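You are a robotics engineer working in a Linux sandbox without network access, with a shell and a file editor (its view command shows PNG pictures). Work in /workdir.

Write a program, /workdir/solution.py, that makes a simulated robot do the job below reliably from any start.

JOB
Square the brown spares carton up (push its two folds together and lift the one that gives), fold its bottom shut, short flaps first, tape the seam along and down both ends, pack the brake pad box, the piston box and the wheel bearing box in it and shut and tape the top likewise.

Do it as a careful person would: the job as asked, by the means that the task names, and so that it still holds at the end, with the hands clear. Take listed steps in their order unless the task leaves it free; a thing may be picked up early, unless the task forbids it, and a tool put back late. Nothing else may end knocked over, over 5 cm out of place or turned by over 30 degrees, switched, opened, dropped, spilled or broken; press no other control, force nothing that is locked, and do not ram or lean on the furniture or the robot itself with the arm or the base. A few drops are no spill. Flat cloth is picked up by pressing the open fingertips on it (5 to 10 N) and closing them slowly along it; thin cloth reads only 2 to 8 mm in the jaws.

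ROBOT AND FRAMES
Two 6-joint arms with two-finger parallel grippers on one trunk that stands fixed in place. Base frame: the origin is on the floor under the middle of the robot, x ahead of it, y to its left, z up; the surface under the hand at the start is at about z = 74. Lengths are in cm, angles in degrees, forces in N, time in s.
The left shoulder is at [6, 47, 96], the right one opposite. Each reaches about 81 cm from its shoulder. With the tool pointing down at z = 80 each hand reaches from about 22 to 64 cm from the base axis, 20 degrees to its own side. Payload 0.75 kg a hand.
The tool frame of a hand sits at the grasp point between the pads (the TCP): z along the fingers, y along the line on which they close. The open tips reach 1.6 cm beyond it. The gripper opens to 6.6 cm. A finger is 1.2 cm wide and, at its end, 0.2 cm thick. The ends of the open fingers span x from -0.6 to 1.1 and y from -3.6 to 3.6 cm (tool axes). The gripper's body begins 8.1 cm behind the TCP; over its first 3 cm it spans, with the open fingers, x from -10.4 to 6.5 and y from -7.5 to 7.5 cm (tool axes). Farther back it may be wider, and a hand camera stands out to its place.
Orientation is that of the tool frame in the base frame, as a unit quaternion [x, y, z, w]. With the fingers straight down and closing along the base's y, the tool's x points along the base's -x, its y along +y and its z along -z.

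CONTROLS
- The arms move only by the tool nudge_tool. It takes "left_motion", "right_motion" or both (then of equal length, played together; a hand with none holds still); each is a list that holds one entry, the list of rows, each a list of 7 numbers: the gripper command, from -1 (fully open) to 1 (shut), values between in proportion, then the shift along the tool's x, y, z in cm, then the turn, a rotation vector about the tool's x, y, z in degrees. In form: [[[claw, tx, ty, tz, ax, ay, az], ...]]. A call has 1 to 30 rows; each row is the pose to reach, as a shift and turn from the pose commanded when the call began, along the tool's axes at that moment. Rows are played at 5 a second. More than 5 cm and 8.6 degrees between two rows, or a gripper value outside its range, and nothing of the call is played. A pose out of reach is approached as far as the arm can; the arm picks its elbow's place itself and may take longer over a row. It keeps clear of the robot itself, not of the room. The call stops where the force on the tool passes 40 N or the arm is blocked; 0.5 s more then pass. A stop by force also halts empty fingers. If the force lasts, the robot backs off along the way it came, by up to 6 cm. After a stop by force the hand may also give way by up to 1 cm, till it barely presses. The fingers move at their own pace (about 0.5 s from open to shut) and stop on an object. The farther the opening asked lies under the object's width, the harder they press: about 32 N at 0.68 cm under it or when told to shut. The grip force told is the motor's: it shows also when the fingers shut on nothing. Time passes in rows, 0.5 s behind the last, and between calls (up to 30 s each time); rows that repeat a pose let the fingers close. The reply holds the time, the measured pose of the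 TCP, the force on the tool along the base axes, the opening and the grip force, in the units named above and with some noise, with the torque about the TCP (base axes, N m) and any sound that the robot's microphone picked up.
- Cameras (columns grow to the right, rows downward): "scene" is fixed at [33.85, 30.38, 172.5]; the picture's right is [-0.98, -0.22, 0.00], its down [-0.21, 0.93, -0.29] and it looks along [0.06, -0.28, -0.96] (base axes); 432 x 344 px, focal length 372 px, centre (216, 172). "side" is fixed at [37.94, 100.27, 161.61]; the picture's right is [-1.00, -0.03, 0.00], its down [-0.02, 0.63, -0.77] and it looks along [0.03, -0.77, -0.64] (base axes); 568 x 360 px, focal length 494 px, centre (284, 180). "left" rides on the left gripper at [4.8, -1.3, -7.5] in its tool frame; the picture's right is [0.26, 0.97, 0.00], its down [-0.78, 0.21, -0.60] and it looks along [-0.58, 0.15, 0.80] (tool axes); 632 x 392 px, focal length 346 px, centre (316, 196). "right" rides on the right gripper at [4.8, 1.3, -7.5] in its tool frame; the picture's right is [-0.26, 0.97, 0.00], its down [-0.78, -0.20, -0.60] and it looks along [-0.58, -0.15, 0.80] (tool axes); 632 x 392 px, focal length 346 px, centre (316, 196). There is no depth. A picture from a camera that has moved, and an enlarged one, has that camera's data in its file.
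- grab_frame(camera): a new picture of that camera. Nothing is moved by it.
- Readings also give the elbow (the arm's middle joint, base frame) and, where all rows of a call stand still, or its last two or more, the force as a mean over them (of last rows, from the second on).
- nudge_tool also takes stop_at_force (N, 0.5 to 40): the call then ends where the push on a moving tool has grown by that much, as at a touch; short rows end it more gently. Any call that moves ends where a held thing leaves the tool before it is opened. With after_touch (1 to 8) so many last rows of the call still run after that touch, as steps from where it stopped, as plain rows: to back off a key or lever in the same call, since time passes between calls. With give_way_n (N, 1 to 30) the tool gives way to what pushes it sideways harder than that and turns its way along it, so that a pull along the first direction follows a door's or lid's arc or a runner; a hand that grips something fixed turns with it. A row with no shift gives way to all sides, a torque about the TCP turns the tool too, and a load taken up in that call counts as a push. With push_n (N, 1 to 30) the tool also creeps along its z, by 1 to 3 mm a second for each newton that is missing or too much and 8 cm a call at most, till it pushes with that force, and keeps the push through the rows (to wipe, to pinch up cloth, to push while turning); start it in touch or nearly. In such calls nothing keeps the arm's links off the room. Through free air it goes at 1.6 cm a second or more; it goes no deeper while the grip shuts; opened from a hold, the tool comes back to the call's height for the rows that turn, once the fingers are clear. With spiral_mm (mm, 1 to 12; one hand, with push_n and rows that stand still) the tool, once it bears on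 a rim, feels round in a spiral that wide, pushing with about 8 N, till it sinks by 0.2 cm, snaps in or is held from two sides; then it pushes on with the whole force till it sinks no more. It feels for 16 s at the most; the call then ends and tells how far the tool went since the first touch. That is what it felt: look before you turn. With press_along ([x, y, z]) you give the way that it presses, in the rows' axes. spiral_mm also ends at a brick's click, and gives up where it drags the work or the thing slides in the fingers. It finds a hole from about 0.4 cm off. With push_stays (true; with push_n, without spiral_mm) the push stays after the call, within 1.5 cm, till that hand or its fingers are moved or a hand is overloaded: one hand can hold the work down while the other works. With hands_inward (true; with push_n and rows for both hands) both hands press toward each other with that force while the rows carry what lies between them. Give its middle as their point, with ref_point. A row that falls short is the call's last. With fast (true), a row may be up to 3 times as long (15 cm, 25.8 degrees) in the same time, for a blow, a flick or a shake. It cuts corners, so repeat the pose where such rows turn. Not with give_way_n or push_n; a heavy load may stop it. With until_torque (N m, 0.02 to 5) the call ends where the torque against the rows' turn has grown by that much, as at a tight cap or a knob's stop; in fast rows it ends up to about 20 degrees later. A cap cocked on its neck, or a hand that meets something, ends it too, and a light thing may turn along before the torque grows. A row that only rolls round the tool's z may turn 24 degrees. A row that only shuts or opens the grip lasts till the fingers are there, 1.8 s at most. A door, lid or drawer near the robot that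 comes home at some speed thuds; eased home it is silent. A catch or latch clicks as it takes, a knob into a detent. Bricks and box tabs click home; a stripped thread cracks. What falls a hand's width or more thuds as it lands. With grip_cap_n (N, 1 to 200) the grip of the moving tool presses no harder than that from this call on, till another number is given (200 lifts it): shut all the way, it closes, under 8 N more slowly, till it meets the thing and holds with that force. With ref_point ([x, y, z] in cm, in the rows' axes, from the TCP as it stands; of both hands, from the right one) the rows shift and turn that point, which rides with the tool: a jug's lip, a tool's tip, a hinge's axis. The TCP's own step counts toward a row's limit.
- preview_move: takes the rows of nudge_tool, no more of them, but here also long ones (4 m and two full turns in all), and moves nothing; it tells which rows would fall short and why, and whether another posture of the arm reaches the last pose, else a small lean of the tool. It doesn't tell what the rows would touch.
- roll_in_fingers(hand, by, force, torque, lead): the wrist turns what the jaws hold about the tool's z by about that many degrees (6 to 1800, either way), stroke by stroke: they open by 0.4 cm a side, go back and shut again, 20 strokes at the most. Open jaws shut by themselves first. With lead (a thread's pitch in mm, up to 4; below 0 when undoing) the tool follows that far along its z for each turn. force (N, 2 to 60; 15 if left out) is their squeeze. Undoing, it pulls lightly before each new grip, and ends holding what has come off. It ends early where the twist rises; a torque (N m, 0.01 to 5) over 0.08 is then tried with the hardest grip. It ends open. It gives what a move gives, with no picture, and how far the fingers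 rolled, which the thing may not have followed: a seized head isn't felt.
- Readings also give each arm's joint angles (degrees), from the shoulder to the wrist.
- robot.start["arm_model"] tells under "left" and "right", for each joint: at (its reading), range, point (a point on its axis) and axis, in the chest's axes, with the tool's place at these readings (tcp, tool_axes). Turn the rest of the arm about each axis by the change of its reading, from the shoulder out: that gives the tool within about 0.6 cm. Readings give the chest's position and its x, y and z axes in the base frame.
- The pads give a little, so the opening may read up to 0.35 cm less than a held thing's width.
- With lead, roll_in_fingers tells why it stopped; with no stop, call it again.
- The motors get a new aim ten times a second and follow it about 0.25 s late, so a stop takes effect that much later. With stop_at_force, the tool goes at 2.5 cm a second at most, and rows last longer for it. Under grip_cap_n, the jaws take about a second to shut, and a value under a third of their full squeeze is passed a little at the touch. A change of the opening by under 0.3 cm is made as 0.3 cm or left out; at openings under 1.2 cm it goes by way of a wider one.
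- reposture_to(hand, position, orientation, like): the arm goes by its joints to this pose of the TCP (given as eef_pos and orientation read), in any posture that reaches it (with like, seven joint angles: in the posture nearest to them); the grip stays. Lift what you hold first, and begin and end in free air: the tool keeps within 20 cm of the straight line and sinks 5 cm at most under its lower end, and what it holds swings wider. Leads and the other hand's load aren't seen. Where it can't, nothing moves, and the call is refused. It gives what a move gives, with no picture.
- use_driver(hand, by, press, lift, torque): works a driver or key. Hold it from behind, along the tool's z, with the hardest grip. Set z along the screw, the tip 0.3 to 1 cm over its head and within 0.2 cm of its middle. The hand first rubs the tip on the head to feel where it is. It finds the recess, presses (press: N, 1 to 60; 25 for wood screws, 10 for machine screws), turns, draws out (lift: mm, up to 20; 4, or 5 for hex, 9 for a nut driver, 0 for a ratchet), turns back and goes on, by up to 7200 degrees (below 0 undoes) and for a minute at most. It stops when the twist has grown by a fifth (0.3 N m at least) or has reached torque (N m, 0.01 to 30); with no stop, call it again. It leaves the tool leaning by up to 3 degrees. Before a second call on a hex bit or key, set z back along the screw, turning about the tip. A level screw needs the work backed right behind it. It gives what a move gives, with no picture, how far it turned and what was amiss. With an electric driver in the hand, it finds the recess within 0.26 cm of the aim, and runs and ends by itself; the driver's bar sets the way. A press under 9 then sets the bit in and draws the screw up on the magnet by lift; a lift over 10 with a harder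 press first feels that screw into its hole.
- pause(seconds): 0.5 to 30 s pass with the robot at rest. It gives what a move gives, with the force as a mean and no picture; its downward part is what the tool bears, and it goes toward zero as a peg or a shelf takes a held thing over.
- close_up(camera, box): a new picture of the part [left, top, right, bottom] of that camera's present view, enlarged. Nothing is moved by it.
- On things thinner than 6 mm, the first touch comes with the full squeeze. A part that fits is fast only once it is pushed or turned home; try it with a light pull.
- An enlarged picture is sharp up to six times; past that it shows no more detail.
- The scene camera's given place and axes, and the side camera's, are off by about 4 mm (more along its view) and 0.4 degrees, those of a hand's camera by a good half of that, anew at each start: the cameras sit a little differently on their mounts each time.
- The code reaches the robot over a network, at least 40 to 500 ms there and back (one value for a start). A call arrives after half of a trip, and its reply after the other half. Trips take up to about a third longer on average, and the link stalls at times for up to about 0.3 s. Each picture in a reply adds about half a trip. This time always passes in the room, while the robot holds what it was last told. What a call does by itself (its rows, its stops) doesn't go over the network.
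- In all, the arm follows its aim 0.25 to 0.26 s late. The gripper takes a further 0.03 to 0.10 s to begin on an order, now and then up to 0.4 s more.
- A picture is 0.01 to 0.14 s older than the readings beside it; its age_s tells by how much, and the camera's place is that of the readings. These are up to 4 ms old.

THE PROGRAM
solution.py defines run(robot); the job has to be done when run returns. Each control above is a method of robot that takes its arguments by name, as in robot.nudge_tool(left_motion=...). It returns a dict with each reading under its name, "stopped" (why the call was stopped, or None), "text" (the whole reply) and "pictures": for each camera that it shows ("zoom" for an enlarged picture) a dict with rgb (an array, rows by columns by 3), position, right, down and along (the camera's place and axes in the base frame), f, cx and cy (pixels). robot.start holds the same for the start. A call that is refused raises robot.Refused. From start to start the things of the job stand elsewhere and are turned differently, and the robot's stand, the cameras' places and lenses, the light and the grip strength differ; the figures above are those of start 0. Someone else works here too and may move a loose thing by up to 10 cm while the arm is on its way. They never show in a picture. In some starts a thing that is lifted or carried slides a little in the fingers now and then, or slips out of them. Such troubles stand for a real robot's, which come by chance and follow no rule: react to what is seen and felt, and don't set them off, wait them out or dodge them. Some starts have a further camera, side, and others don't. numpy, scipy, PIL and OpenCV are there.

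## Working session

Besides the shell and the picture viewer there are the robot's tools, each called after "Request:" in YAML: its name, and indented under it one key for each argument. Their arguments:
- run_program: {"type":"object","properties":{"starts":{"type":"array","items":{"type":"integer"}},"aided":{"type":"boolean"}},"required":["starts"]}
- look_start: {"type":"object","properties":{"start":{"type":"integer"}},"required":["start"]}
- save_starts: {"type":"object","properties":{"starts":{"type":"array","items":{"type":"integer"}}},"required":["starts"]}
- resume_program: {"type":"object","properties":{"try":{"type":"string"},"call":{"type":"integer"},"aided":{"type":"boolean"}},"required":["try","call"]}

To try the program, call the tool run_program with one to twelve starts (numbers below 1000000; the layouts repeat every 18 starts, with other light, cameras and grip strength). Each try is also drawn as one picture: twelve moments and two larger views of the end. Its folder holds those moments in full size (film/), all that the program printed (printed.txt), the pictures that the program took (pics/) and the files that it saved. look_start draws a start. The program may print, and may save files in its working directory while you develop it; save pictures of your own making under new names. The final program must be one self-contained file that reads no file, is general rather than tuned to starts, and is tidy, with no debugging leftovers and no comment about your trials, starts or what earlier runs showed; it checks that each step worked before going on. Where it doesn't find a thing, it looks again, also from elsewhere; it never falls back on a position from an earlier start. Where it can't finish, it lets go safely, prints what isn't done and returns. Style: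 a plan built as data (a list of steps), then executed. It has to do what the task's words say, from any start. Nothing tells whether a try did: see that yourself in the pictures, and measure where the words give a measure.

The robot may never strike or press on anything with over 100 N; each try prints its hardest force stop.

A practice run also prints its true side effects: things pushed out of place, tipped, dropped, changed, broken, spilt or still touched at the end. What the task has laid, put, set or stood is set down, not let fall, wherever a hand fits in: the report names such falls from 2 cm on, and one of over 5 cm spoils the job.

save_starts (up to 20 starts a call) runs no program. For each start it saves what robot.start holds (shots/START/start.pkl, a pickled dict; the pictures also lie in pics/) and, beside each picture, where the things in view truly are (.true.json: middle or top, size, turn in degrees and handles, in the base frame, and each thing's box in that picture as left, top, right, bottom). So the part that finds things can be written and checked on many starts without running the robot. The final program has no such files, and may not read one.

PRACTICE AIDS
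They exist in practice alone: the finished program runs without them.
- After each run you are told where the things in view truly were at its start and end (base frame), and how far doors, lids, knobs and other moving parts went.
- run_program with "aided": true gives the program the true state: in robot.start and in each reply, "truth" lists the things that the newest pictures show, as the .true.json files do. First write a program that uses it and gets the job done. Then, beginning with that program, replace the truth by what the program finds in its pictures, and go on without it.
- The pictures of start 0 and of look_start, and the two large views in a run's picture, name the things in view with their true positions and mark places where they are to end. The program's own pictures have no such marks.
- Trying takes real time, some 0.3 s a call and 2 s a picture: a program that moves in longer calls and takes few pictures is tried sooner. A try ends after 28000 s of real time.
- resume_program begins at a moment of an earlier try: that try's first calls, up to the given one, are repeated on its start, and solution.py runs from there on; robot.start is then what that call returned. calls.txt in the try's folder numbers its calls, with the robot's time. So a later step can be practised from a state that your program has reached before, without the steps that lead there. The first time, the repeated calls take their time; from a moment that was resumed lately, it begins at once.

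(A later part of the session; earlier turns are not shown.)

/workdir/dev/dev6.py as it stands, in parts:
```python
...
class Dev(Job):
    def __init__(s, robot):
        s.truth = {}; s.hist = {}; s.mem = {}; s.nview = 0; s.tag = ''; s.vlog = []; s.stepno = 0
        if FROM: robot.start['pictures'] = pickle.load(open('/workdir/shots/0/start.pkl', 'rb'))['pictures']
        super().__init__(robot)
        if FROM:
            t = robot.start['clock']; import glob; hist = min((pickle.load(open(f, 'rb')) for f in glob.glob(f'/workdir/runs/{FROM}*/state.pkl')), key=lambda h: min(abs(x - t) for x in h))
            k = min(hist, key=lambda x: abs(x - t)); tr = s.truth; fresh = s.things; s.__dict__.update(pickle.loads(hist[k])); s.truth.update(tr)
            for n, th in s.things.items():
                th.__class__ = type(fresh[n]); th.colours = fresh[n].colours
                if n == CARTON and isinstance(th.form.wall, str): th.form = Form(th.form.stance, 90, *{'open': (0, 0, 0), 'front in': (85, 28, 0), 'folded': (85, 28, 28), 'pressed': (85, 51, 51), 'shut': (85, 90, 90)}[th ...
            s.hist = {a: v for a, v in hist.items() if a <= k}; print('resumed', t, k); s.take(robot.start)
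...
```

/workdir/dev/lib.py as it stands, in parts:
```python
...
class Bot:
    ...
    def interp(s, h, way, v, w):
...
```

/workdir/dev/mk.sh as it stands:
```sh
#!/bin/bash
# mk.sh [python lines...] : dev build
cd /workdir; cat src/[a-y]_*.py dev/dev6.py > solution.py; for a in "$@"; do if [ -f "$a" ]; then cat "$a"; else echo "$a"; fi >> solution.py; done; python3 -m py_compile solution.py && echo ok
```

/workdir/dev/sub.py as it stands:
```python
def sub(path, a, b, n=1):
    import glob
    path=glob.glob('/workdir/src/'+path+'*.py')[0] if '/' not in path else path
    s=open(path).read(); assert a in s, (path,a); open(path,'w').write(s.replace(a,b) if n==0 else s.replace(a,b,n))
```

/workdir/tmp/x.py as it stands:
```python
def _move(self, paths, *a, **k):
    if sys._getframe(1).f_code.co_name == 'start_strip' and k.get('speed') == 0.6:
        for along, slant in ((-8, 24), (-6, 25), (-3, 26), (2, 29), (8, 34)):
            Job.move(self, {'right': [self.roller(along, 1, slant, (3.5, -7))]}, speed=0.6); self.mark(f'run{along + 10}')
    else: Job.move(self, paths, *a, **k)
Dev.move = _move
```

```bash
cd /workdir && python3 - <<'E'
p='/workdir/dev/dev6.py'; s=open(p).read()
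old="key=lambda h: min(abs(x - t) for x in h))"
new="key=lambda h: min([abs(x - t) + sum(np.abs(a.read - s.arms[n].read).sum() for n, a in pickle.loads(h[x])['arms'].items()) for x in h if abs(x - t) < 3] + [1e9]))"
assert old in s; open(p,'w').write(s.replace(old,new))
E
dev/mk.sh "FROM='115_'" TRIES=1 UNTIL=6 tmp/x.py
```

```text
ok
```

Request:
resume_program:
  try: "115_start11"
  call: 240
  aided: true

```text
start 11: the program ran to its end; ended at 666 s after 89 calls; force stops 0; side effects: none; picture: runs/117_start11/film.png
truly, at the start (base frame, cm): brown spares carton middle [45.0, -16.1, 74.2], turned -74.0 degrees; brake pad box middle [32.7, 8.4, 75.5], turned 34.0 degrees; brown spares carton inside top [40.7, -17.3, 81.8], turned -74.0 degrees; piston box middle [50.1, 12.2, 76.6], turned -77.0 degrees; wheel bearing box middle [42.1, 27.1, 75.4], turned -138.0 degrees; brown spares carton left bottom flap middle [36.0, -15.5, 74.8], turned to 0.0 degrees (shut 90.0, open 0.0); brown spares carton front bottom flap middle [36.5, -18.5, 74.2], turned to 0.0 degrees (shut 90.0, open 0.0); brown spares carton back bottom flap middle [40.7, -32.9, 75.1], turned to 0.0 degrees (shut 90.0, open 0.0); brown spares carton left wall middle [44.2, -13.2, 74.8], turned to 2.0 degrees (shut 90.0, open 0.0); brown spares carton right bottom flap middle [41.9, -35.7, 74.4], turned to -0.0 degrees (shut 90.0, open 0.0); brown spares carton back wall middle [49.2, -30.5, 75.1], turned to 178.0 degrees (shut 90.0, open 0.0); brown spares carton right wall middle [50.1, -33.4, 74.4], turned to 2.0 degrees (shut 90.0, open 0.0); brown spares carton left top flap middle [52.3, -10.8, 74.8], turned to 0.0 degrees (shut 90.0, open 0.0); brown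 spares carton front top flap middle [53.6, -13.6, 74.2], turned to 0.0 degrees (shut 90.0, open 0.0); brown spares carton back top flap middle [57.7, -28.0, 75.1], turned to 0.0 degrees (shut 90.0, open 0.0); brown spares carton right top flap middle [58.2, -31.0, 74.4], turned to -0.0 degrees (shut 90.0, open 0.0)
truly, at the end (base frame, cm): brown spares carton middle [33.0, -15.1, 86.6], turned -102.0 degrees; brake pad box middle [54.3, 29.9, 75.5], turned 0.0 degrees; brown spares carton inside top [40.5, -16.8, 91.1], turned -102.0 degrees; piston box middle [53.4, 21.3, 76.6], turned -5.0 degrees; wheel bearing box middle [42.4, 31.8, 75.4], turned 180.0 degrees; brown spares carton right bottom flap middle [39.0, -23.5, 91.3], turned to 90.0 degrees (shut 90.0, open 0.0); brown spares carton front bottom flap middle [36.8, -15.9, 91.7], turned to 90.2 degrees (shut 90.0, open 0.0); brown spares carton left bottom flap middle [42.0, -10.1, 91.3], turned to 90.0 degrees (shut 90.0, open 0.0); brown spares carton back bottom flap middle [44.3, -17.6, 91.7], turned to 90.3 degrees (shut 90.0, open 0.0); brown spares carton right wall middle [38.2, -27.2, 86.6], turned to 89.9 degrees (shut 90.0, open 0.0); brown spares carton left wall middle [42.8, -6.3, 86.6], turned to 89.9 degrees (shut 90.0, open 0.0); brown spares carton back wall middle [48.0, -18.4, 86.6], turned to 90.1 degrees (shut 90.0, open 0.0); brown spares carton left top flap middle [42.8, -6.3, 78.2], turned to 0.0 degrees (shut 90.0, open 0.0); brown spares carton right top flap middle [38.2, -27.2, 78.2], turned to -0.0 degrees (shut 90.0, open 0.0); brown spares carton front top flap middle [33.0, -15.1, 77.8], turned to 0.2 degrees (shut 90.0, open 0.0); brown spares carton back top flap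 middle [48.0, -18.4, 77.8], turned to 0.7 degrees (shut 90.0, open 0.0)
truly, parts that move: brown spares carton left bottom flap turns from 90 (shut) to 0 (open) degrees: 0 at the start, 0 to 114.9 on the way, 90 at the end; brown spares carton front bottom flap turns from 90 (shut) to 0 (open) degrees: 0 at the start, 0 to 90.3 on the way, 90.2 at the end; brown spares carton back bottom flap turns from 90 (shut) to 0 (open) degrees: 0 at the start, 0 to 90.4 on the way, 90.3 at the end; brown spares carton left wall turns from 90 (shut) to 0 (open) degrees: 2 at the start, 2 to 135 on the way, 89.9 at the end; brown spares carton right bottom flap turns from 90 (shut) to 0 (open) degrees: -0 at the start, -0 to 114.5 on the way, 90 at the end; brown spares carton back wall turns from 90 (shut) to 0 (open) degrees: 178 at the start, 45 to 178 on the way, 90.1 at the end; brown spares carton right wall turns from 90 (shut) to 0 (open) degrees: 2 at the start, 2 to 135 on the way, 89.9 at the end; brown spares carton left top flap turns from 90 (shut) to 0 (open) degrees: 0 at the start, 0 to 0 on the way, 0 at the end
reached step 6 of 13
```

```bash
cd /workdir && grep -v 'rule out' runs/117_start11/log.txt | cut -c1-210 | sed 's/W(90) b(90 90 90 90)//; s/|l e([^)]*) F([^)]*)//'
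```

```text
resumed 501.0 501.0
== 5 [501.0] tape its bottom
  [512] v57 confirm carton 221/114964 err(-0.29 -0.21 0.36)
  [516.9] pressed  C(40.2 -16.2 86.6) y-101  t(0 0 1 0)  |r e(-0.0 0.0 0.0) F(0 -2 10)
  [530] v59 ok carton (90 85 90 90) (40.5 -16.5 -102.2) err(-0.24 0.34 -0.19) mis 0.003 firm 1577 next (90 85 28 90) 4  t(0 0 -2 2)
  [530.5] shut C(40.7 -16.9 86.6) y-102  t(0 0 -2 2) 
  [535] v60 confirm tape g 491/34843 err(-0.42 0.16 -0.50)
  [544] v61 hold tape g (-0.8 1.2 9.7 -0.5) mis 0.063 w 2.17 err(0.1 0.1 -0.0) piv 104.7 true 105.6
  [545] v62 hold tape g (0.1 0.2 -4.0 -0.7) mis 0.071 w 2.17 err(0.2 0.0 0.1) piv 104.0 true 105.5
  [547] v63 hold tape g (-0.1 -0.2 -1.7 -0.5) mis 0.066 w 2.17 err(0.1 0.0 -0.1) piv 106.3 true 107.6
  [556] v64 hold tape g (-0.1 0.2 0.9 -0.4) mis 0.094 w 2.17 err(0.3 0.0 0.4) piv 107.2 true 107.8
  [561.5] wall roller(-13.4 0.4 -5.0) slant 15 C(40.7 -16.8 86.6) y-102  t(0 0 -1 2)  |r e(-0.0 -0.0 0.0) F(-6 -6 -8)
   >> 567.4 ['heard=rip']
  [567.4] stick roller(-11.9 0.1 -4.8) slant 15 C(40.7 -16.8 86.6) y-102  t(0 0 -1 2)  |r e(-0.1 0.1 -0.2) F(-4 0 -11)
   >> 571.8 ['heard=rip, rip']
  [571.8] up roller(-11.9 0.6 -1.1) slant 23 C(40.7 -16.9 86.6) y-102  t(0 0 -1 2)  |r e(0.3 -0.4 0.2) F(8 12 0)
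  [579.5] edge roller(-8.7 0.9 0.9) slant 23 C(40.7 -16.8 86.6) y-102  t(0 0 -1 2)  |r e(0.3 -0.2 -0.0) F(6 5 3)
   >> 582.9 ['heard=rip']
  [585.2] run2 roller(-7.7 0.8 1.0) slant 24 C(40.5 -16.8 86.6) y-102  t(0 0 1 2)  |r e(0.2 -0.4 -0.2) F(-4 -3 4)
   >> 587.0 ['heard=rip']
  [587.0] run4 roller(-5.7 1.1 0.9) slant 25 C(40.5 -16.8 86.6) y-102  t(0 0 0 2)  |r e(0.3 -0.7 -0.3) F(4 4 9)
  [588.9] run7 roller(-2.7 1.2 0.9) slant 26 C(40.5 -16.8 86.6) y-102  t(0 0 0 2)  |r e(0.3 -0.7 -0.3) F(4 4 9)
   >> 591.9 ['heard=rip, rip']
  [591.9] run12 roller(2.4 1.0 0.9) slant 29 C(40.5 -16.8 86.6) y-102  t(0 0 0 2)  |r e(0.3 -0.7 -0.3) F(3 3 9)
   >> 595.4 ['heard=rip, rip']
  [595.4] run18 roller(8.6 0.6 0.8) slant 33 C(40.5 -16.8 86.6) y-102  t(0 0 0 2)  |r e(0.2 -0.5 -0.2) F(3 2 7)
  [595.4] top roller(8.6 0.6 0.8) slant 33 C(40.5 -16.8 86.6) y-102  t(0 0 0 2)  |r e(0.2 -0.5 -0.2) F(3 2 7)
   >> 605.5 ['heard=rip']
  [609.3] off roller(14.6 0.7 -2.1) slant 49 C(40.5 -16.8 86.6) y-102  t(0 0 0 1)  |r e(0.0 -0.2 0.1) F(0 0 -2)
   >> 614.2 ['heard=rip']
  [614.2] over roller(12.0 0.2 -1.8) slant 53 C(40.5 -16.8 86.6) y-102  t(0 0 0 1)  |r e(-0.3 -0.3 -0.5) F(0 -5 -3)
   >> 616.6 ['heard=rip, rip']
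  [616.6] down54 roller(11.9 0.1 -4.4) slant 53 C(40.5 -16.8 86.6) y-102  t(0 0 0 1)  |r e(-0.1 -0.3 -0.5) F(-2 -7 -2)
  [618.7] down50 roller(12.0 0.3 -5.4) slant 49 C(40.5 -16.8 86.6) y-102  t(0 0 0 1)  |r e(0.1 -0.4 -0.3) F(-1 -7 -6)
  [621.0] down44 roller(12.0 0.2 -5.6) slant 44 C(40.5 -16.8 86.6) y-102  t(0 0 0 1)  |r e(-0.0 -0.5 -0.5) F(-1 -9 -6)
   >> 623.1 ['heard=snap']
  [623.1] down38 roller(12.4 0.3 -5.6) slant 37 C(40.6 -16.8 86.6) y-102  t(0 0 0 2)  |r e(0.1 -0.8 -0.5) F(-3 -8 -5)
  [632] v65 hold tape g (-0.1 0.4 7.5 0.2) mis 0.123 w 2.17 err(0.1 0.1 0.1) piv 114.7 true 116.4
  [665] v69 ok carton (90 85 90 90) (40.2 -16.9 -102.3) err(-0.34 -0.14 -0.31) mis 0.023 firm 1639 next (90 85 90 51) -953  t(0 0 0 1)
  tape True (2.55 1.74 2.16)
real 332 clock 665.4
```

```bash
cd /workdir && python3 - <<'E'
import sys; sys.path.insert(0,'/workdir/dev')
from sub import sub
sub('i_',"np.interp(along, [-10, 8], [0.9, 0.2])","np.interp(along, [-11, -8, 12], [0.85, 0.15, 0.35])")
E
grep -n "across +=" src/i_poses.py; cat dev/sum.py; dev/mk.sh "TRIES=3"
```

```text
78:    across += np.interp(along, [-11, -8, 12], [0.85, 0.15, 0.35]) + np.interp(push[0], [-5, 0], [-0.4, 0])
import sys,glob,re,os
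runs=sorted(glob.glob('/workdir/runs/*'),key=lambda r:int(os.path.basename(r).split('_')[0]))
sel=[r for r in runs if any(os.path.basename(r).startswith(a) for a in sys.argv[1:])] if len(sys.argv[1])>2 else runs[-int(sys.argv[1]):]
for r in sel:
    if not os.path.exists(r+'/log.txt'): print(os.path.basename(r),open(r+'/printed.txt').read()[-600:]); continue
    L=open(r+'/log.txt').read().split('\n'); o=[]; step=''; across=[]; mis=0; conf=0
    for i,l in enumerate(L):
        if l.startswith('=='): step=l.split(']')[0][3:]+']'
        if l.startswith('Trouble'): o.append(f'   {step} {l.split(": ",1)[1][:70]} <- {L[i-1].strip()[:95]}')
        if l.startswith(('GAVE','CRASH','TROUBLE')): o.append('   '+(l if l[0]=='G' else '\n'.join(L[i:])[-500:]))
        if 'STOPPED' in l or re.search('thud|crack|heard=[^rs]',l): o.append(l[:120])
        m=re.search(r'(stick|top|over) roller\((\S+) (\S+) (\S+)\)',l)
        if m: across.append(m[3])
        m=re.search(r' ok .* mis (\S+)',l)
        if m: mis=max(mis,float(m[1]))
        m=re.search(r'confirm .{6} (\d+)/(\d+)',l)
        if m and not L[i+1].startswith('Trouble'): conf=max(conf,int(m[1])/(0.05*int(m[2])+100))
    print(os.path.basename(r),step,L[-2],'| across',' '.join(across),f'| mis {mis} conf {conf:.2f}'); 
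    if o: print('\n'.join(o))
ok
```

Request:
run_program:
  starts: [18,19,20,21,22,23,24,26,27,32,33,34]
  aided: true

```text
start 18: the program ran to its end; ended at 1422 s after 578 calls; force stops 0; side effects: none; picture: runs/118_start18/film.png
truly, at the start (base frame, cm): brown spares carton middle [44.7, -6.8, 74.2], turned -95.0 degrees; brake pad box middle [35.7, 30.8, 75.5], turned -66.0 degrees; brown spares carton inside top [40.2, -6.5, 81.8], turned -95.0 degrees; piston box middle [56.8, 17.9, 76.6], turned -100.0 degrees; wheel bearing box middle [49.8, 30.1, 75.4], turned -20.0 degrees; brown spares carton back bottom flap middle [34.5, -21.0, 75.1], turned to 0.0 degrees (shut 90.0, open 0.0); brown spares carton back wall middle [43.3, -21.8, 75.1], turned to 178.0 degrees (shut 90.0, open 0.0); brown spares carton front bottom flap middle [35.8, -6.1, 74.2], turned to 0.0 degrees (shut 90.0, open 0.0); brown spares carton left bottom flap middle [36.5, -3.1, 74.8], turned to 0.0 degrees (shut 90.0, open 0.0); brown spares carton left wall middle [44.9, -3.8, 74.8], turned to 2.0 degrees (shut 90.0, open 0.0); brown spares carton back top flap middle [52.2, -22.6, 75.1], turned to 0.0 degrees (shut 90.0, open 0.0); brown spares carton front top flap middle [53.5, -7.6, 74.2], turned to 0.0 degrees (shut 90.0, open 0.0); brown spares carton left top flap middle [53.4, -4.6, 74.8], turned to 0.0 degrees (shut 90.0, open 0.0); leaflet middle [71.5, -12.5, 87.3], turned -109.0 degrees; red tape gun middle [44.4, -43.5, 76.9], turned 0.0 degrees
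truly, at the end (base frame, cm): brown spares carton middle [46.6, -17.3, 79.2], turned -101.0 degrees; brake pad box middle [41.5, -12.3, 76.2], turned -153.0 degrees; brown spares carton inside top [39.1, -15.9, 74.8], turned -101.0 degrees; piston box middle [40.9, -21.2, 77.3], turned -54.0 degrees; wheel bearing box middle [41.6, -12.3, 79.1], turned 27.0 degrees; brown spares carton right top flap middle [37.8, -22.7, 83.9], turned to 90.0 degrees (shut 90.0, open 0.0); brown spares carton back top flap middle [35.3, -15.3, 84.3], turned to 90.3 degrees (shut 90.0, open 0.0); brown spares carton right wall middle [37.1, -26.4, 79.2], turned to 89.7 degrees (shut 90.0, open 0.0); brown spares carton front top flap middle [42.9, -16.6, 84.3], turned to 90.3 degrees (shut 90.0, open 0.0); brown spares carton back wall middle [31.5, -14.6, 79.2], turned to 90.3 degrees (shut 90.0, open 0.0); brown spares carton left top flap middle [40.3, -9.2, 83.9], turned to 90.0 degrees (shut 90.0, open 0.0); brown spares carton back bottom flap middle [35.3, -15.3, 74.2], turned to 90.0 degrees (shut 90.0, open 0.0); red tape gun middle [45.4, -43.5, 76.9], turned 0.0 degrees; brown spares carton front bottom flap middle [42.9, -16.6, 74.2], turned to 90.0 degrees (shut 90.0, open 0.0); brown spares carton left wall middle [41.0, -5.4, 79.2], turned to 89.7 degrees (shut 90.0, open 0.0); brown spares carton left bottom flap middle [40.3, -9.2, 74.5], turned to 89.7 degrees (shut 90.0, open 0.0)
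truly, parts that move: brown spares carton back bottom flap turns from 90 (shut) to 0 (open) degrees: 0 at the start, 0 to 90.4 on the way, 90 at the end; brown spares carton back wall turns from 90 (shut) to 0 (open) degrees: 178 at the start, 45 to 178 on the way, 90.3 at the end; brown spares carton front bottom flap turns from 90 (shut) to 0 (open) degrees: 0 at the start, 0 to 90.3 on the way, 90 at the end; brown spares carton left bottom flap turns from 90 (shut) to 0 (open) degrees: 0 at the start, 0 to 111 on the way, 89.7 at the end; brown spares carton left wall turns from 90 (shut) to 0 (open) degrees: 2 at the start, 2 to 135 on the way, 89.7 at the end; brown spares carton back top flap turns from 90 (shut) to 0 (open) degrees: 0 at the start, -1.2 to 90.3 on the way, 90.3 at the end; brown spares carton front top flap turns from 90 (shut) to 0 (open) degrees: 0 at the start, -0.7 to 90.3 on the way, 90.3 at the end; brown spares carton left top flap turns from 90 (shut) to 0 (open) degrees: 0 at the start, 0 to 110.7 on the way, 90 at the end
reached step 13 of 13

start 19: the program ran to its end; ended at 775 s after 333 calls; force stops 0; side effects: none; picture: runs/118_start19/film.png
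truly, at the start (base frame, cm): brown spares carton middle [44.7, -5.0, 74.2], turned -83.0 degrees; brake pad box middle [33.9, 24.3, 75.5], turned 130.0 degrees; brown spares carton inside top [40.3, -5.5, 81.8], turned -83.0 degrees; piston box middle [46.4, 15.0, 76.6], turned -125.0 degrees; wheel bearing box middle [60.1, 16.8, 75.4], turned -154.0 degrees; brown spares carton back bottom flap middle [37.8, -20.9, 75.1], turned to 0.0 degrees (shut 90.0, open 0.0); brown spares carton front bottom flap middle [35.9, -6.1, 74.2], turned to 0.0 degrees (shut 90.0, open 0.0); brown spares carton left bottom flap middle [35.9, -3.0, 74.8], turned to 0.0 degrees (shut 90.0, open 0.0); brown spares carton right bottom flap middle [38.5, -23.9, 74.4], turned to -0.0 degrees (shut 90.0, open 0.0); brown spares carton back wall middle [46.6, -19.8, 75.1], turned to 178.0 degrees (shut 90.0, open 0.0); brown spares carton left wall middle [44.3, -2.0, 74.8], turned to 2.0 degrees (shut 90.0, open 0.0); brown spares carton right wall middle [47.0, -22.8, 74.4], turned to 2.0 degrees (shut 90.0, open 0.0); brown spares carton back top flap middle [55.4, -18.7, 75.1], turned to 0.0 degrees (shut 90.0, open 0.0); brown spares carton left top flap middle [52.8, -0.9, 74.8], turned to 0.0 degrees (shut 90.0, open 0.0); brown spares carton front top flap middle [53.5, -3.8, 74.2], turned to 0.0 degrees (shut 90.0, open 0.0); brown spares carton right top flap middle [55.4, -21.8, 74.4], turned to -0.0 degrees (shut 90.0, open 0.0)
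truly, at the end (base frame, cm): brown spares carton middle [29.7, -15.1, 86.6], turned -157.0 degrees; brake pad box middle [37.9, 35.7, 75.5], turned 0.0 degrees; brown spares carton inside top [32.7, -22.2, 91.1], turned -157.0 degrees; piston box middle [51.8, 23.7, 76.6], turned 179.0 degrees; wheel bearing box middle [60.1, 16.8, 75.4], turned -154.0 degrees; brown spares carton back bottom flap middle [33.6, -26.0, 91.7], turned to 89.5 degrees (shut 90.0, open 0.0); brown spares carton back wall middle [35.1, -29.5, 86.6], turned to 92.6 degrees (shut 90.0, open 0.0); brown spares carton front bottom flap middle [31.2, -18.6, 91.7], turned to 89.6 degrees (shut 90.0, open 0.0); brown spares carton right bottom flap middle [26.2, -25.1, 91.3], turned to 89.7 degrees (shut 90.0, open 0.0); brown spares carton left bottom flap middle [38.7, -19.5, 91.3], turned to 89.7 degrees (shut 90.0, open 0.0); red tape gun middle [49.8, -43.3, 76.9], turned 0.0 degrees; brown spares carton right wall middle [22.6, -26.5, 86.6], turned to 87.4 degrees (shut 90.0, open 0.0); brown spares carton left wall middle [42.2, -18.1, 86.6], turned to 87.4 degrees (shut 90.0, open 0.0); brown spares carton back top flap middle [35.1, -29.4, 77.8], turned to 0.9 degrees (shut 90.0, open 0.0); brown spares carton right top flap middle [22.6, -26.5, 78.2], turned to -0.0 degrees (shut 90.0, open 0.0); brown spares carton left top flap middle [42.2, -18.1, 78.2], turned to 0.0 degrees (shut 90.0, open 0.0)
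truly, parts that move: brown spares carton back bottom flap turns from 90 (shut) to 0 (open) degrees: 0 at the start, 0 to 90.4 on the way, 89.5 at the end; brown spares carton front bottom flap turns from 90 (shut) to 0 (open) degrees: 0 at the start, 0 to 90.3 on the way, 89.6 at the end; brown spares carton left bottom flap turns from 90 (shut) to 0 (open) degrees: 0 at the start, 0 to 114.9 on the way, 89.7 at the end; brown spares carton right bottom flap turns from 90 (shut) to 0 (open) degrees: -0 at the start, -0 to 114.7 on the way, 89.7 at the end; brown spares carton back wall turns from 90 (shut) to 0 (open) degrees: 178 at the start, 45 to 178 on the way, 92.6 at the end; brown spares carton left wall turns from 90 (shut) to 0 (open) degrees: 2 at the start, 2 to 135 on the way, 87.4 at the end; brown spares carton right wall turns from 90 (shut) to 0 (open) degrees: 2 at the start, 2 to 135 on the way, 87.4 at the end; brown spares carton back top flap turns from 90 (shut) to 0 (open) degrees: 0 at the start, -1.3 to 2 on the way, 0.9 at the end
reached step 5 of 13

start 20: the program ran to its end; ended at 1523 s after 681 calls; force stops 5, the hardest at 60 N; side effects: spares gun is still touched; picture: runs/118_start20/film.png
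truly, at the start (base frame, cm): brake pad box middle [51.9, 9.3, 75.5], turned -140.0 degrees; brown spares carton inside top [28.6, -6.9, 81.8], turned -85.0 degrees; piston box middle [36.2, 22.0, 76.6], turned -92.0 degrees; wheel bearing box middle [57.3, 26.5, 75.4], turned -11.0 degrees; brown spares carton back wall middle [34.4, -21.5, 75.1], turned to 178.0 degrees (shut 90.0, open 0.0); brown spares carton back top flap middle [43.3, -20.7, 75.1], turned to 0.0 degrees (shut 90.0, open 0.0); brown spares carton right wall middle [34.7, -24.5, 74.4], turned to 2.0 degrees (shut 90.0, open 0.0); brown spares carton right top flap middle [43.1, -23.7, 74.4], turned to -0.0 degrees (shut 90.0, open 0.0); brown spares carton front top flap middle [41.9, -5.8, 74.2], turned to 0.0 degrees (shut 90.0, open 0.0); brown spares carton left wall middle [32.8, -3.6, 74.8], turned to 2.0 degrees (shut 90.0, open 0.0); brown spares carton left top flap middle [41.3, -2.8, 74.8], turned to 0.0 degrees (shut 90.0, open 0.0); brown spares carton back bottom flap middle [25.6, -22.3, 75.1], turned to 0.0 degrees (shut 90.0, open 0.0); brown spares carton right bottom flap middle [26.2, -25.2, 74.4], turned to -0.0 degrees (shut 90.0, open 0.0); brown spares carton front bottom flap middle [24.2, -7.3, 74.2], turned to 0.0 degrees (shut 90.0, open 0.0); brown spares carton left bottom flap middle [24.4, -4.3, 74.8], turned to 0.0 degrees (shut 90.0, open 0.0); red tape gun middle [44.4, -48.5, 76.9], turned 0.0 degrees
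truly, at the end (base frame, cm): brown spares carton middle [46.4, -18.0, 79.2], turned -102.0 degrees; brake pad box middle [41.2, -12.9, 76.2], turned -156.0 degrees; brown spares carton inside top [38.9, -16.4, 74.8], turned -102.0 degrees; piston box middle [39.8, -21.4, 77.3], turned 125.0 degrees; wheel bearing box middle [41.5, -13.0, 79.1], turned 24.0 degrees; red tape gun middle [46.7, -52.1, 77.8], turned -5.0 degrees; brown spares carton right wall middle [36.7, -26.9, 79.2], turned to 89.9 degrees (shut 90.0, open 0.0); brown spares carton right bottom flap middle [37.5, -23.2, 74.5], turned to 89.7 degrees (shut 90.0, open 0.0); brown spares carton right top flap middle [37.5, -23.2, 83.9], turned to 90.0 degrees (shut 90.0, open 0.0); brown spares carton front bottom flap middle [42.7, -17.2, 74.2], turned to 90.0 degrees (shut 90.0, open 0.0); brown spares carton front top flap middle [42.7, -17.2, 84.3], turned to 90.3 degrees (shut 90.0, open 0.0); brown spares carton back bottom flap middle [35.1, -15.6, 74.2], turned to 90.0 degrees (shut 90.0, open 0.0); brown spares carton back top flap middle [35.1, -15.6, 84.3], turned to 90.3 degrees (shut 90.0, open 0.0); brown spares carton back wall middle [31.4, -14.9, 79.2], turned to 90.1 degrees (shut 90.0, open 0.0); brown spares carton left bottom flap middle [40.3, -9.7, 74.5], turned to 89.7 degrees (shut 90.0, open 0.0); brown spares carton left top flap middle [40.3, -9.7, 83.9], turned to 90.0 degrees (shut 90.0, open 0.0)
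truly, parts that move: brown spares carton back wall turns from 90 (shut) to 0 (open) degrees: 178 at the start, 45 to 178 on the way, 90.1 at the end; brown spares carton back top flap turns from 90 (shut) to 0 (open) degrees: 0 at the start, -1.4 to 90.3 on the way, 90.3 at the end; brown spares carton right wall turns from 90 (shut) to 0 (open) degrees: 2 at the start, 2 to 135 on the way, 89.9 at the end; brown spares carton right top flap turns from 90 (shut) to 0 (open) degrees: -0 at the start, -0 to 113.5 on the way, 90 at the end; brown spares carton front top flap turns from 90 (shut) to 0 (open) degrees: 0 at the start, -2.5 to 90.4 on the way, 90.3 at the end; brown spares carton left wall turns from 90 (shut) to 0 (open) degrees: 2 at the start, 2 to 135 on the way, 89.9 at the end; brown spares carton left top flap turns from 90 (shut) to 0 (open) degrees: 0 at the start, 0 to 108.4 on the way, 90 at the end; brown spares carton back bottom flap turns from 90 (shut) to 0 (open) degrees: 0 at the start, 0 to 90.4 on the way, 90 at the end
reached step 11 of 13

start 21: the program ran to its end; ended at 1380 s after 608 calls; force stops 1, the hardest at 40 N; side effects: none; picture: runs/118_start21/film.png
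truly, at the start (base frame, cm): brown spares carton middle [39.0, -11.1, 74.2], turned -85.0 degrees; brake pad box middle [31.1, 6.3, 75.5], turned -100.0 degrees; brown spares carton inside top [34.6, -11.5, 81.8], turned -85.0 degrees; piston box middle [51.5, 17.2, 76.6], turned 5.0 degrees; wheel bearing box middle [51.8, 4.7, 75.4], turned -7.0 degrees; brown spares carton left bottom flap middle [30.3, -8.8, 74.8], turned to 0.0 degrees (shut 90.0, open 0.0); brown spares carton front bottom flap middle [30.2, -11.9, 74.2], turned to 0.0 degrees (shut 90.0, open 0.0); brown spares carton left wall middle [38.8, -8.1, 74.8], turned to 2.0 degrees (shut 90.0, open 0.0); brown spares carton back bottom flap middle [31.5, -26.8, 75.1], turned to 0.0 degrees (shut 90.0, open 0.0); brown spares carton back wall middle [40.4, -26.0, 75.1], turned to 178.0 degrees (shut 90.0, open 0.0); brown spares carton left top flap middle [47.2, -7.3, 74.8], turned to 0.0 degrees (shut 90.0, open 0.0); brown spares carton front top flap middle [47.9, -10.3, 74.2], turned to 0.0 degrees (shut 90.0, open 0.0); brown spares carton right bottom flap middle [32.2, -29.8, 74.4], turned to -0.0 degrees (shut 90.0, open 0.0); brown spares carton right wall middle [40.7, -29.0, 74.4], turned to 2.0 degrees (shut 90.0, open 0.0); brown spares carton back top flap middle [49.2, -25.2, 75.1], turned to 0.0 degrees (shut 90.0, open 0.0); brown spares carton right top flap middle [49.1, -28.2, 74.4], turned to -0.0 degrees (shut 90.0, open 0.0)
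truly, at the end (base frame, cm): brown spares carton middle [46.3, -17.1, 79.2], turned -100.0 degrees; brake pad box middle [40.8, -12.1, 76.2], turned -152.0 degrees; brown spares carton inside top [38.7, -15.7, 74.8], turned -100.0 degrees; piston box middle [39.8, -21.2, 77.3], turned -53.0 degrees; wheel bearing box middle [41.2, -12.3, 79.1], turned 26.0 degrees; brown spares carton right top flap middle [37.4, -22.5, 83.9], turned to 90.0 degrees (shut 90.0, open 0.0); brown spares carton back top flap middle [34.9, -15.1, 84.3], turned to 90.0 degrees (shut 90.0, open 0.0); brown spares carton right wall middle [36.8, -26.3, 79.2], turned to 89.7 degrees (shut 90.0, open 0.0); brown spares carton front top flap middle [42.5, -16.4, 84.3], turned to 90.3 degrees (shut 90.0, open 0.0); brown spares carton back wall middle [31.1, -14.4, 79.2], turned to 90.3 degrees (shut 90.0, open 0.0); brown spares carton left top flap middle [40.0, -9.0, 83.9], turned to 90.0 degrees (shut 90.0, open 0.0); brown spares carton right bottom flap middle [37.4, -22.5, 74.5], turned to 89.7 degrees (shut 90.0, open 0.0); brown spares carton back bottom flap middle [34.9, -15.1, 74.2], turned to 90.0 degrees (shut 90.0, open 0.0); brown spares carton front bottom flap middle [42.5, -16.4, 74.2], turned to 90.0 degrees (shut 90.0, open 0.0); brown spares carton left wall middle [40.6, -5.2, 79.2], turned to 89.7 degrees (shut 90.0, open 0.0); brown spares carton left bottom flap middle [40.0, -9.0, 74.5], turned to 89.7 degrees (shut 90.0, open 0.0)
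truly, parts that move: brown spares carton left bottom flap turns from 90 (shut) to 0 (open) degrees: 0 at the start, 0 to 115.2 on the way, 89.7 at the end; brown spares carton front bottom flap turns from 90 (shut) to 0 (open) degrees: 0 at the start, 0 to 90.3 on the way, 90 at the end; brown spares carton left wall turns from 90 (shut) to 0 (open) degrees: 2 at the start, 2 to 134.4 on the way, 89.7 at the end; brown spares carton back bottom flap turns from 90 (shut) to 0 (open) degrees: 0 at the start, 0 to 90.4 on the way, 90 at the end; brown spares carton back wall turns from 90 (shut) to 0 (open) degrees: 178 at the start, 45.6 to 178 on the way, 90.3 at the end; brown spares carton left top flap turns from 90 (shut) to 0 (open) degrees: 0 at the start, 0 to 114.6 on the way, 90 at the end; brown spares carton front top flap turns from 90 (shut) to 0 (open) degrees: 0 at the start, -1.6 to 90.4 on the way, 90.3 at the end; brown spares carton right bottom flap turns from 90 (shut) to 0 (open) degrees: -0 at the start, -0 to 114.8 on the way, 89.7 at the end
reached step 13 of 13

start 22: the program ran to its end; ended at 1348 s after 635 calls; force stops 0; side effects: none; picture: runs/118_start22/film.png
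truly, at the start (base frame, cm): brown spares carton middle [40.5, -6.9, 74.2], turned -85.0 degrees; brake pad box middle [35.1, 12.4, 75.5], turned 23.0 degrees; brown spares carton inside top [36.0, -7.3, 81.8], turned -85.0 degrees; piston box middle [50.8, 12.8, 76.6], turned 3.0 degrees; wheel bearing box middle [61.9, 7.6, 75.4], turned 135.0 degrees; brown spares carton back bottom flap middle [32.9, -22.6, 75.1], turned to 0.0 degrees (shut 90.0, open 0.0); brown spares carton back wall middle [41.7, -21.8, 75.1], turned to 178.0 degrees (shut 90.0, open 0.0); brown spares carton right bottom flap middle [33.5, -25.5, 74.4], turned to -0.0 degrees (shut 90.0, open 0.0); brown spares carton right wall middle [42.0, -24.8, 74.4], turned to 2.0 degrees (shut 90.0, open 0.0); brown spares carton back top flap middle [50.6, -21.1, 75.1], turned to 0.0 degrees (shut 90.0, open 0.0); brown spares carton front bottom flap middle [31.6, -7.6, 74.2], turned to 0.0 degrees (shut 90.0, open 0.0); brown spares carton right top flap middle [50.5, -24.1, 74.4], turned to -0.0 degrees (shut 90.0, open 0.0); brown spares carton left bottom flap middle [31.7, -4.6, 74.8], turned to 0.0 degrees (shut 90.0, open 0.0); brown spares carton left wall middle [40.2, -3.9, 74.8], turned to 2.0 degrees (shut 90.0, open 0.0); brown spares carton front top flap middle [49.3, -6.1, 74.2], turned to 0.0 degrees (shut 90.0, open 0.0); brown spares carton left top flap middle [48.7, -3.2, 74.8], turned to 0.0 degrees (shut 90.0, open 0.0)
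truly, at the end (base frame, cm): brown spares carton middle [46.8, -16.5, 79.2], turned -100.0 degrees; brake pad box middle [41.4, -11.6, 76.2], turned 26.0 degrees; brown spares carton inside top [39.2, -15.2, 74.8], turned -100.0 degrees; piston box middle [40.1, -20.3, 77.3], turned -52.0 degrees; wheel bearing box middle [41.2, -11.4, 79.1], turned -153.0 degrees; brown spares carton right top flap middle [38.0, -22.0, 83.9], turned to 90.0 degrees (shut 90.0, open 0.0); brown spares carton back top flap middle [35.4, -14.6, 84.3], turned to 90.2 degrees (shut 90.0, open 0.0); brown spares carton right wall middle [37.3, -25.7, 79.2], turned to 89.7 degrees (shut 90.0, open 0.0); brown spares carton front top flap middle [43.0, -15.9, 84.3], turned to 90.3 degrees (shut 90.0, open 0.0); brown spares carton back wall middle [31.6, -13.9, 79.2], turned to 90.3 degrees (shut 90.0, open 0.0); brown spares carton left top flap middle [40.4, -8.5, 83.9], turned to 90.0 degrees (shut 90.0, open 0.0); brown spares carton back bottom flap middle [35.4, -14.6, 74.2], turned to 90.0 degrees (shut 90.0, open 0.0); brown spares carton front bottom flap middle [43.0, -15.9, 74.2], turned to 90.0 degrees (shut 90.0, open 0.0); brown spares carton left wall middle [41.0, -4.7, 79.2], turned to 89.7 degrees (shut 90.0, open 0.0); brown spares carton left bottom flap middle [40.4, -8.5, 74.5], turned to 89.7 degrees (shut 90.0, open 0.0); red tape gun middle [49.4, -58.7, 76.9], turned 1.0 degrees
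truly, parts that move: brown spares carton back bottom flap turns from 90 (shut) to 0 (open) degrees: 0 at the start, 0 to 90.4 on the way, 90 at the end; brown spares carton back wall turns from 90 (shut) to 0 (open) degrees: 178 at the start, 45.5 to 178 on the way, 90.3 at the end; brown spares carton right bottom flap turns from 90 (shut) to 0 (open) degrees: -0 at the start, -0 to 114.6 on the way, 89.7 at the end; brown spares carton right wall turns from 90 (shut) to 0 (open) degrees: 2 at the start, 2 to 134.5 on the way, 89.7 at the end; brown spares carton back top flap turns from 90 (shut) to 0 (open) degrees: 0 at the start, -2.9 to 90.3 on the way, 90.2 at the end; brown spares carton front bottom flap turns from 90 (shut) to 0 (open) degrees: 0 at the start, 0 to 90.3 on the way, 90 at the end; brown spares carton right top flap turns from 90 (shut) to 0 (open) degrees: -0 at the start, -0 to 114.5 on the way, 90 at the end; brown spares carton left bottom flap turns from 90 (shut) to 0 (open) degrees: 0 at the start, 0 to 112.8 on the way, 89.7 at the end
reached step 13 of 13

start 23: the program ran to its end; ended at 1501 s after 670 calls; force stops 1, the hardest at 57 N; side effects: none; picture: runs/118_start23/film.png
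truly, at the start (base frame, cm): brown spares carton middle [38.3, -10.9, 74.2], turned -77.0 degrees; brake pad box middle [32.5, 8.5, 75.5], turned 80.0 degrees; brown spares carton inside top [34.0, -11.9, 81.8], turned -77.0 degrees; piston box middle [42.3, 27.4, 76.6], turned 59.0 degrees; wheel bearing box middle [55.1, 9.6, 75.4], turned -143.0 degrees; brown spares carton left bottom flap middle [29.4, -9.9, 74.8], turned to 0.0 degrees (shut 90.0, open 0.0); brown spares carton front bottom flap middle [29.7, -12.9, 74.2], turned to 0.0 degrees (shut 90.0, open 0.0); brown spares carton left wall middle [37.7, -7.9, 74.8], turned to 2.0 degrees (shut 90.0, open 0.0); brown spares carton back bottom flap middle [33.1, -27.5, 75.1], turned to 0.0 degrees (shut 90.0, open 0.0); brown spares carton left top flap middle [45.9, -6.0, 74.8], turned to 0.0 degrees (shut 90.0, open 0.0); brown spares carton back wall middle [41.8, -25.5, 75.1], turned to 178.0 degrees (shut 90.0, open 0.0); brown spares carton front top flap middle [47.0, -8.8, 74.2], turned to 0.0 degrees (shut 90.0, open 0.0); brown spares carton back top flap middle [50.4, -23.4, 75.1], turned to 0.0 degrees (shut 90.0, open 0.0)
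truly, at the end (base frame, cm): brown spares carton middle [47.1, -17.1, 79.2], turned -100.0 degrees; brake pad box middle [42.3, -12.1, 76.2], turned 27.0 degrees; brown spares carton inside top [39.6, -15.7, 74.8], turned -100.0 degrees; piston box middle [40.9, -20.8, 77.3], turned -53.0 degrees; wheel bearing box middle [41.8, -12.2, 79.1], turned -154.0 degrees; brown spares carton right top flap middle [38.4, -22.5, 83.9], turned to 90.0 degrees (shut 90.0, open 0.0); brown spares carton back top flap middle [35.8, -15.1, 84.3], turned to 90.2 degrees (shut 90.0, open 0.0); brown spares carton right wall middle [37.7, -26.3, 79.2], turned to 89.9 degrees (shut 90.0, open 0.0); brown spares carton front top flap middle [43.4, -16.4, 84.3], turned to 90.3 degrees (shut 90.0, open 0.0); brown spares carton back wall middle [32.0, -14.4, 79.2], turned to 90.1 degrees (shut 90.0, open 0.0); brown spares carton left top flap middle [40.8, -9.0, 83.9], turned to 90.0 degrees (shut 90.0, open 0.0); brown spares carton back bottom flap middle [35.8, -15.1, 74.2], turned to 90.0 degrees (shut 90.0, open 0.0); brown spares carton front bottom flap middle [43.4, -16.4, 74.2], turned to 90.0 degrees (shut 90.0, open 0.0); brown spares carton left wall middle [41.4, -5.2, 79.2], turned to 89.9 degrees (shut 90.0, open 0.0); brown spares carton left bottom flap middle [40.8, -9.0, 74.5], turned to 89.7 degrees (shut 90.0, open 0.0); red tape gun middle [51.2, -47.9, 76.9], turned -1.0 degrees
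truly, parts that move: brown spares carton left bottom flap turns from 90 (shut) to 0 (open) degrees: 0 at the start, 0 to 114.9 on the way, 89.7 at the end; brown spares carton front bottom flap turns from 90 (shut) to 0 (open) degrees: 0 at the start, 0 to 90.3 on the way, 90 at the end; brown spares carton left wall turns from 90 (shut) to 0 (open) degrees: 2 at the start, 2 to 133.9 on the way, 89.9 at the end; brown spares carton back bottom flap turns from 90 (shut) to 0 (open) degrees: 0 at the start, 0 to 90.4 on the way, 90 at the end; brown spares carton left top flap turns from 90 (shut) to 0 (open) degrees: 0 at the start, 0 to 115.1 on the way, 90 at the end; brown spares carton back wall turns from 90 (shut) to 0 (open) degrees: 178 at the start, 46.1 to 178 on the way, 90.1 at the end; brown spares carton front top flap turns from 90 (shut) to 0 (open) degrees: 0 at the start, -3.4 to 90.3 on the way, 90.3 at the end; brown spares carton back top flap turns from 90 (shut) to 0 (open) degrees: 0 at the start, -1.3 to 90.3 on the way, 90.2 at the end
reached step 13 of 13

start 24: the program ran to its end; ended at 1355 s after 638 calls; force stops 0; side effects: none; picture: runs/118_start24/film.png
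truly, at the start (base frame, cm): brown spares carton middle [38.6, -24.8, 74.2], turned -87.0 degrees; brake pad box middle [33.4, 3.3, 75.5], turned 171.0 degrees; brown spares carton inside top [34.1, -25.0, 81.8], turned -87.0 degrees; piston box middle [45.3, 0.6, 76.6], turned -82.0 degrees; wheel bearing box middle [54.9, -2.2, 75.4], turned -18.0 degrees; brown spares carton back wall middle [39.3, -39.8, 75.1], turned to 178.0 degrees (shut 90.0, open 0.0); brown spares carton right wall middle [39.4, -42.8, 74.4], turned to 2.0 degrees (shut 90.0, open 0.0); brown spares carton back bottom flap middle [30.4, -40.2, 75.1], turned to 0.0 degrees (shut 90.0, open 0.0); brown spares carton right bottom flap middle [30.9, -43.2, 74.4], turned to -0.0 degrees (shut 90.0, open 0.0); brown spares carton back top flap middle [48.1, -39.3, 75.1], turned to 0.0 degrees (shut 90.0, open 0.0); brown spares carton left bottom flap middle [29.9, -22.2, 74.8], turned to 0.0 degrees (shut 90.0, open 0.0); brown spares carton right top flap middle [47.9, -42.4, 74.4], turned to -0.0 degrees (shut 90.0, open 0.0); brown spares carton left wall middle [38.4, -21.8, 74.8], turned to 2.0 degrees (shut 90.0, open 0.0); brown spares carton front bottom flap middle [29.7, -25.2, 74.2], turned to 0.0 degrees (shut 90.0, open 0.0); brown spares carton left top flap middle [46.9, -21.4, 74.8], turned to 0.0 degrees (shut 90.0, open 0.0); brown spares carton front top flap middle [47.4, -24.4, 74.2], turned to 0.0 degrees (shut 90.0, open 0.0)
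truly, at the end (base frame, cm): brown spares carton middle [40.8, -16.4, 79.2], turned -115.0 degrees; brake pad box middle [36.7, -10.5, 76.2], turned -166.0 degrees; brown spares carton inside top [33.9, -13.1, 74.8], turned -115.0 degrees; piston box middle [33.7, -18.8, 77.3], turned -70.0 degrees; wheel bearing box middle [37.0, -10.4, 79.1], turned 11.0 degrees; brown spares carton back top flap middle [29.5, -11.2, 86.7], turned to 50.3 degrees (shut 90.0, open 0.0); brown spares carton left top flap middle [36.8, -6.9, 84.1], turned to 86.6 degrees (shut 90.0, open 0.0); brown spares carton front top flap middle [38.5, -15.3, 87.1], turned to 42.4 degrees (shut 90.0, open 0.0); red tape gun middle [49.5, -63.9, 76.9], turned 1.0 degrees; brown spares carton left wall middle [38.4, -3.5, 79.2], turned to 89.5 degrees (shut 90.0, open 0.0); brown spares carton back wall middle [26.8, -9.9, 79.2], turned to 90.5 degrees (shut 90.0, open 0.0); brown spares carton right top flap middle [30.9, -19.4, 84.1], turned to 87.3 degrees (shut 90.0, open 0.0); brown spares carton left bottom flap middle [36.8, -6.9, 74.5], turned to 89.7 degrees (shut 90.0, open 0.0); brown spares carton back bottom flap middle [30.3, -11.6, 74.2], turned to 90.0 degrees (shut 90.0, open 0.0); brown spares carton right wall middle [29.3, -22.8, 79.2], turned to 89.5 degrees (shut 90.0, open 0.0); brown spares carton front bottom flap middle [37.4, -14.7, 74.2], turned to 90.0 degrees (shut 90.0, open 0.0)
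truly, parts that move: brown spares carton back wall turns from 90 (shut) to 0 (open) degrees: 178 at the start, 46.6 to 178 on the way, 90.5 at the end; brown spares carton right wall turns from 90 (shut) to 0 (open) degrees: 2 at the start, 2 to 133.4 on the way, 89.5 at the end; brown spares carton back bottom flap turns from 90 (shut) to 0 (open) degrees: 0 at the start, 0 to 90.4 on the way, 90 at the end; brown spares carton right bottom flap turns from 90 (shut) to 0 (open) degrees: -0 at the start, -0 to 109.5 on the way, 89.7 at the end; brown spares carton back top flap turns from 90 (shut) to 0 (open) degrees: 0 at the start, -1.8 to 90 on the way, 50.3 at the end; brown spares carton left bottom flap turns from 90 (shut) to 0 (open) degrees: 0 at the start, 0 to 114.4 on the way, 89.7 at the end; brown spares carton right top flap turns from 90 (shut) to 0 (open) degrees: -0 at the start, -0 to 110.3 on the way, 87.3 at the end; brown spares carton left wall turns from 90 (shut) to 0 (open) degrees: 2 at the start, 2 to 133.4 on the way, 89.5 at the end
reached step 11 of 13

start 26: the program ran to its end; ended at 1569 s after 593 calls; force stops 1, the hardest at 58 N; side effects: none; picture: runs/118_start26/film.png
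truly, at the start (base frame, cm): brown spares carton middle [50.2, -10.9, 74.2], turned -123.0 degrees; brake pad box middle [58.5, 6.6, 75.5], turned -30.0 degrees; brown spares carton inside top [46.5, -8.5, 81.8], turned -123.0 degrees; piston box middle [35.2, 24.1, 76.6], turned 68.0 degrees; wheel bearing box middle [37.0, 9.6, 75.4], turned -108.0 degrees; brown spares carton back bottom flap middle [34.5, -18.6, 75.1], turned to 0.0 degrees (shut 90.0, open 0.0); brown spares carton right bottom flap middle [33.2, -21.3, 74.4], turned to -0.0 degrees (shut 90.0, open 0.0); brown spares carton back wall middle [42.0, -23.5, 75.1], turned to 178.0 degrees (shut 90.0, open 0.0); brown spares carton front bottom flap middle [42.8, -6.1, 74.2], turned to 0.0 degrees (shut 90.0, open 0.0); brown spares carton left bottom flap middle [44.7, -3.8, 74.8], turned to 0.0 degrees (shut 90.0, open 0.0); brown spares carton right wall middle [40.3, -26.0, 74.4], turned to 2.0 degrees (shut 90.0, open 0.0); brown spares carton left wall middle [51.8, -8.4, 74.8], turned to 2.0 degrees (shut 90.0, open 0.0); brown spares carton back top flap middle [49.4, -28.3, 75.1], turned to 0.0 degrees (shut 90.0, open 0.0); brown spares carton right top flap middle [47.4, -30.7, 74.4], turned to -0.0 degrees (shut 90.0, open 0.0); brown spares carton front top flap middle [57.6, -15.8, 74.2], turned to 0.0 degrees (shut 90.0, open 0.0); brown spares carton left top flap middle [58.9, -13.1, 74.8], turned to 0.0 degrees (shut 90.0, open 0.0)
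truly, at the end (base frame, cm): brown spares carton middle [47.1, -17.0, 79.2], turned -100.0 degrees; brake pad box middle [42.0, -12.2, 76.2], turned 26.0 degrees; brown spares carton inside top [39.6, -15.6, 74.8], turned -100.0 degrees; piston box middle [41.1, -20.7, 77.3], turned -52.0 degrees; wheel bearing box middle [41.9, -12.1, 79.1], turned -154.0 degrees; brown spares carton right top flap middle [38.3, -22.4, 83.9], turned to 90.0 degrees (shut 90.0, open 0.0); brown spares carton back top flap middle [35.7, -15.0, 84.3], turned to 90.2 degrees (shut 90.0, open 0.0); brown spares carton right wall middle [37.6, -26.2, 79.2], turned to 89.7 degrees (shut 90.0, open 0.0); brown spares carton front top flap middle [43.4, -16.3, 84.3], turned to 90.3 degrees (shut 90.0, open 0.0); brown spares carton back wall middle [32.0, -14.3, 79.2], turned to 90.3 degrees (shut 90.0, open 0.0); brown spares carton left top flap middle [40.8, -8.9, 83.9], turned to 90.0 degrees (shut 90.0, open 0.0); brown spares carton right bottom flap middle [38.3, -22.4, 74.5], turned to 89.7 degrees (shut 90.0, open 0.0); brown spares carton back bottom flap middle [35.7, -15.0, 74.2], turned to 90.0 degrees (shut 90.0, open 0.0); brown spares carton front bottom flap middle [43.4, -16.3, 74.2], turned to 90.0 degrees (shut 90.0, open 0.0); brown spares carton left wall middle [41.5, -5.2, 79.2], turned to 89.7 degrees (shut 90.0, open 0.0); brown spares carton left bottom flap middle [40.8, -8.9, 74.5], turned to 89.7 degrees (shut 90.0, open 0.0)
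truly, parts that move: brown spares carton back bottom flap turns from 90 (shut) to 0 (open) degrees: 0 at the start, 0 to 90.4 on the way, 90 at the end; brown spares carton right bottom flap turns from 90 (shut) to 0 (open) degrees: -0 at the start, -0 to 113.8 on the way, 89.7 at the end; brown spares carton back wall turns from 90 (shut) to 0 (open) degrees: 178 at the start, 45 to 178 on the way, 90.3 at the end; brown spares carton front bottom flap turns from 90 (shut) to 0 (open) degrees: 0 at the start, 0 to 90.3 on the way, 90 at the end; brown spares carton left bottom flap turns from 90 (shut) to 0 (open) degrees: 0 at the start, 0 to 111.3 on the way, 89.7 at the end; brown spares carton right wall turns from 90 (shut) to 0 (open) degrees: 2 at the start, 2 to 135 on the way, 89.7 at the end; brown spares carton left wall turns from 90 (shut) to 0 (open) degrees: 2 at the start, 2 to 135 on the way, 89.7 at the end; brown spares carton back top flap turns from 90 (shut) to 0 (open) degrees: 0 at the start, -1.2 to 90.3 on the way, 90.2 at the end
reached step 13 of 13

start 27: the program ran to its end; ended at 1546 s after 619 calls; force stops 0; side effects: none; picture: runs/118_start27/film.png
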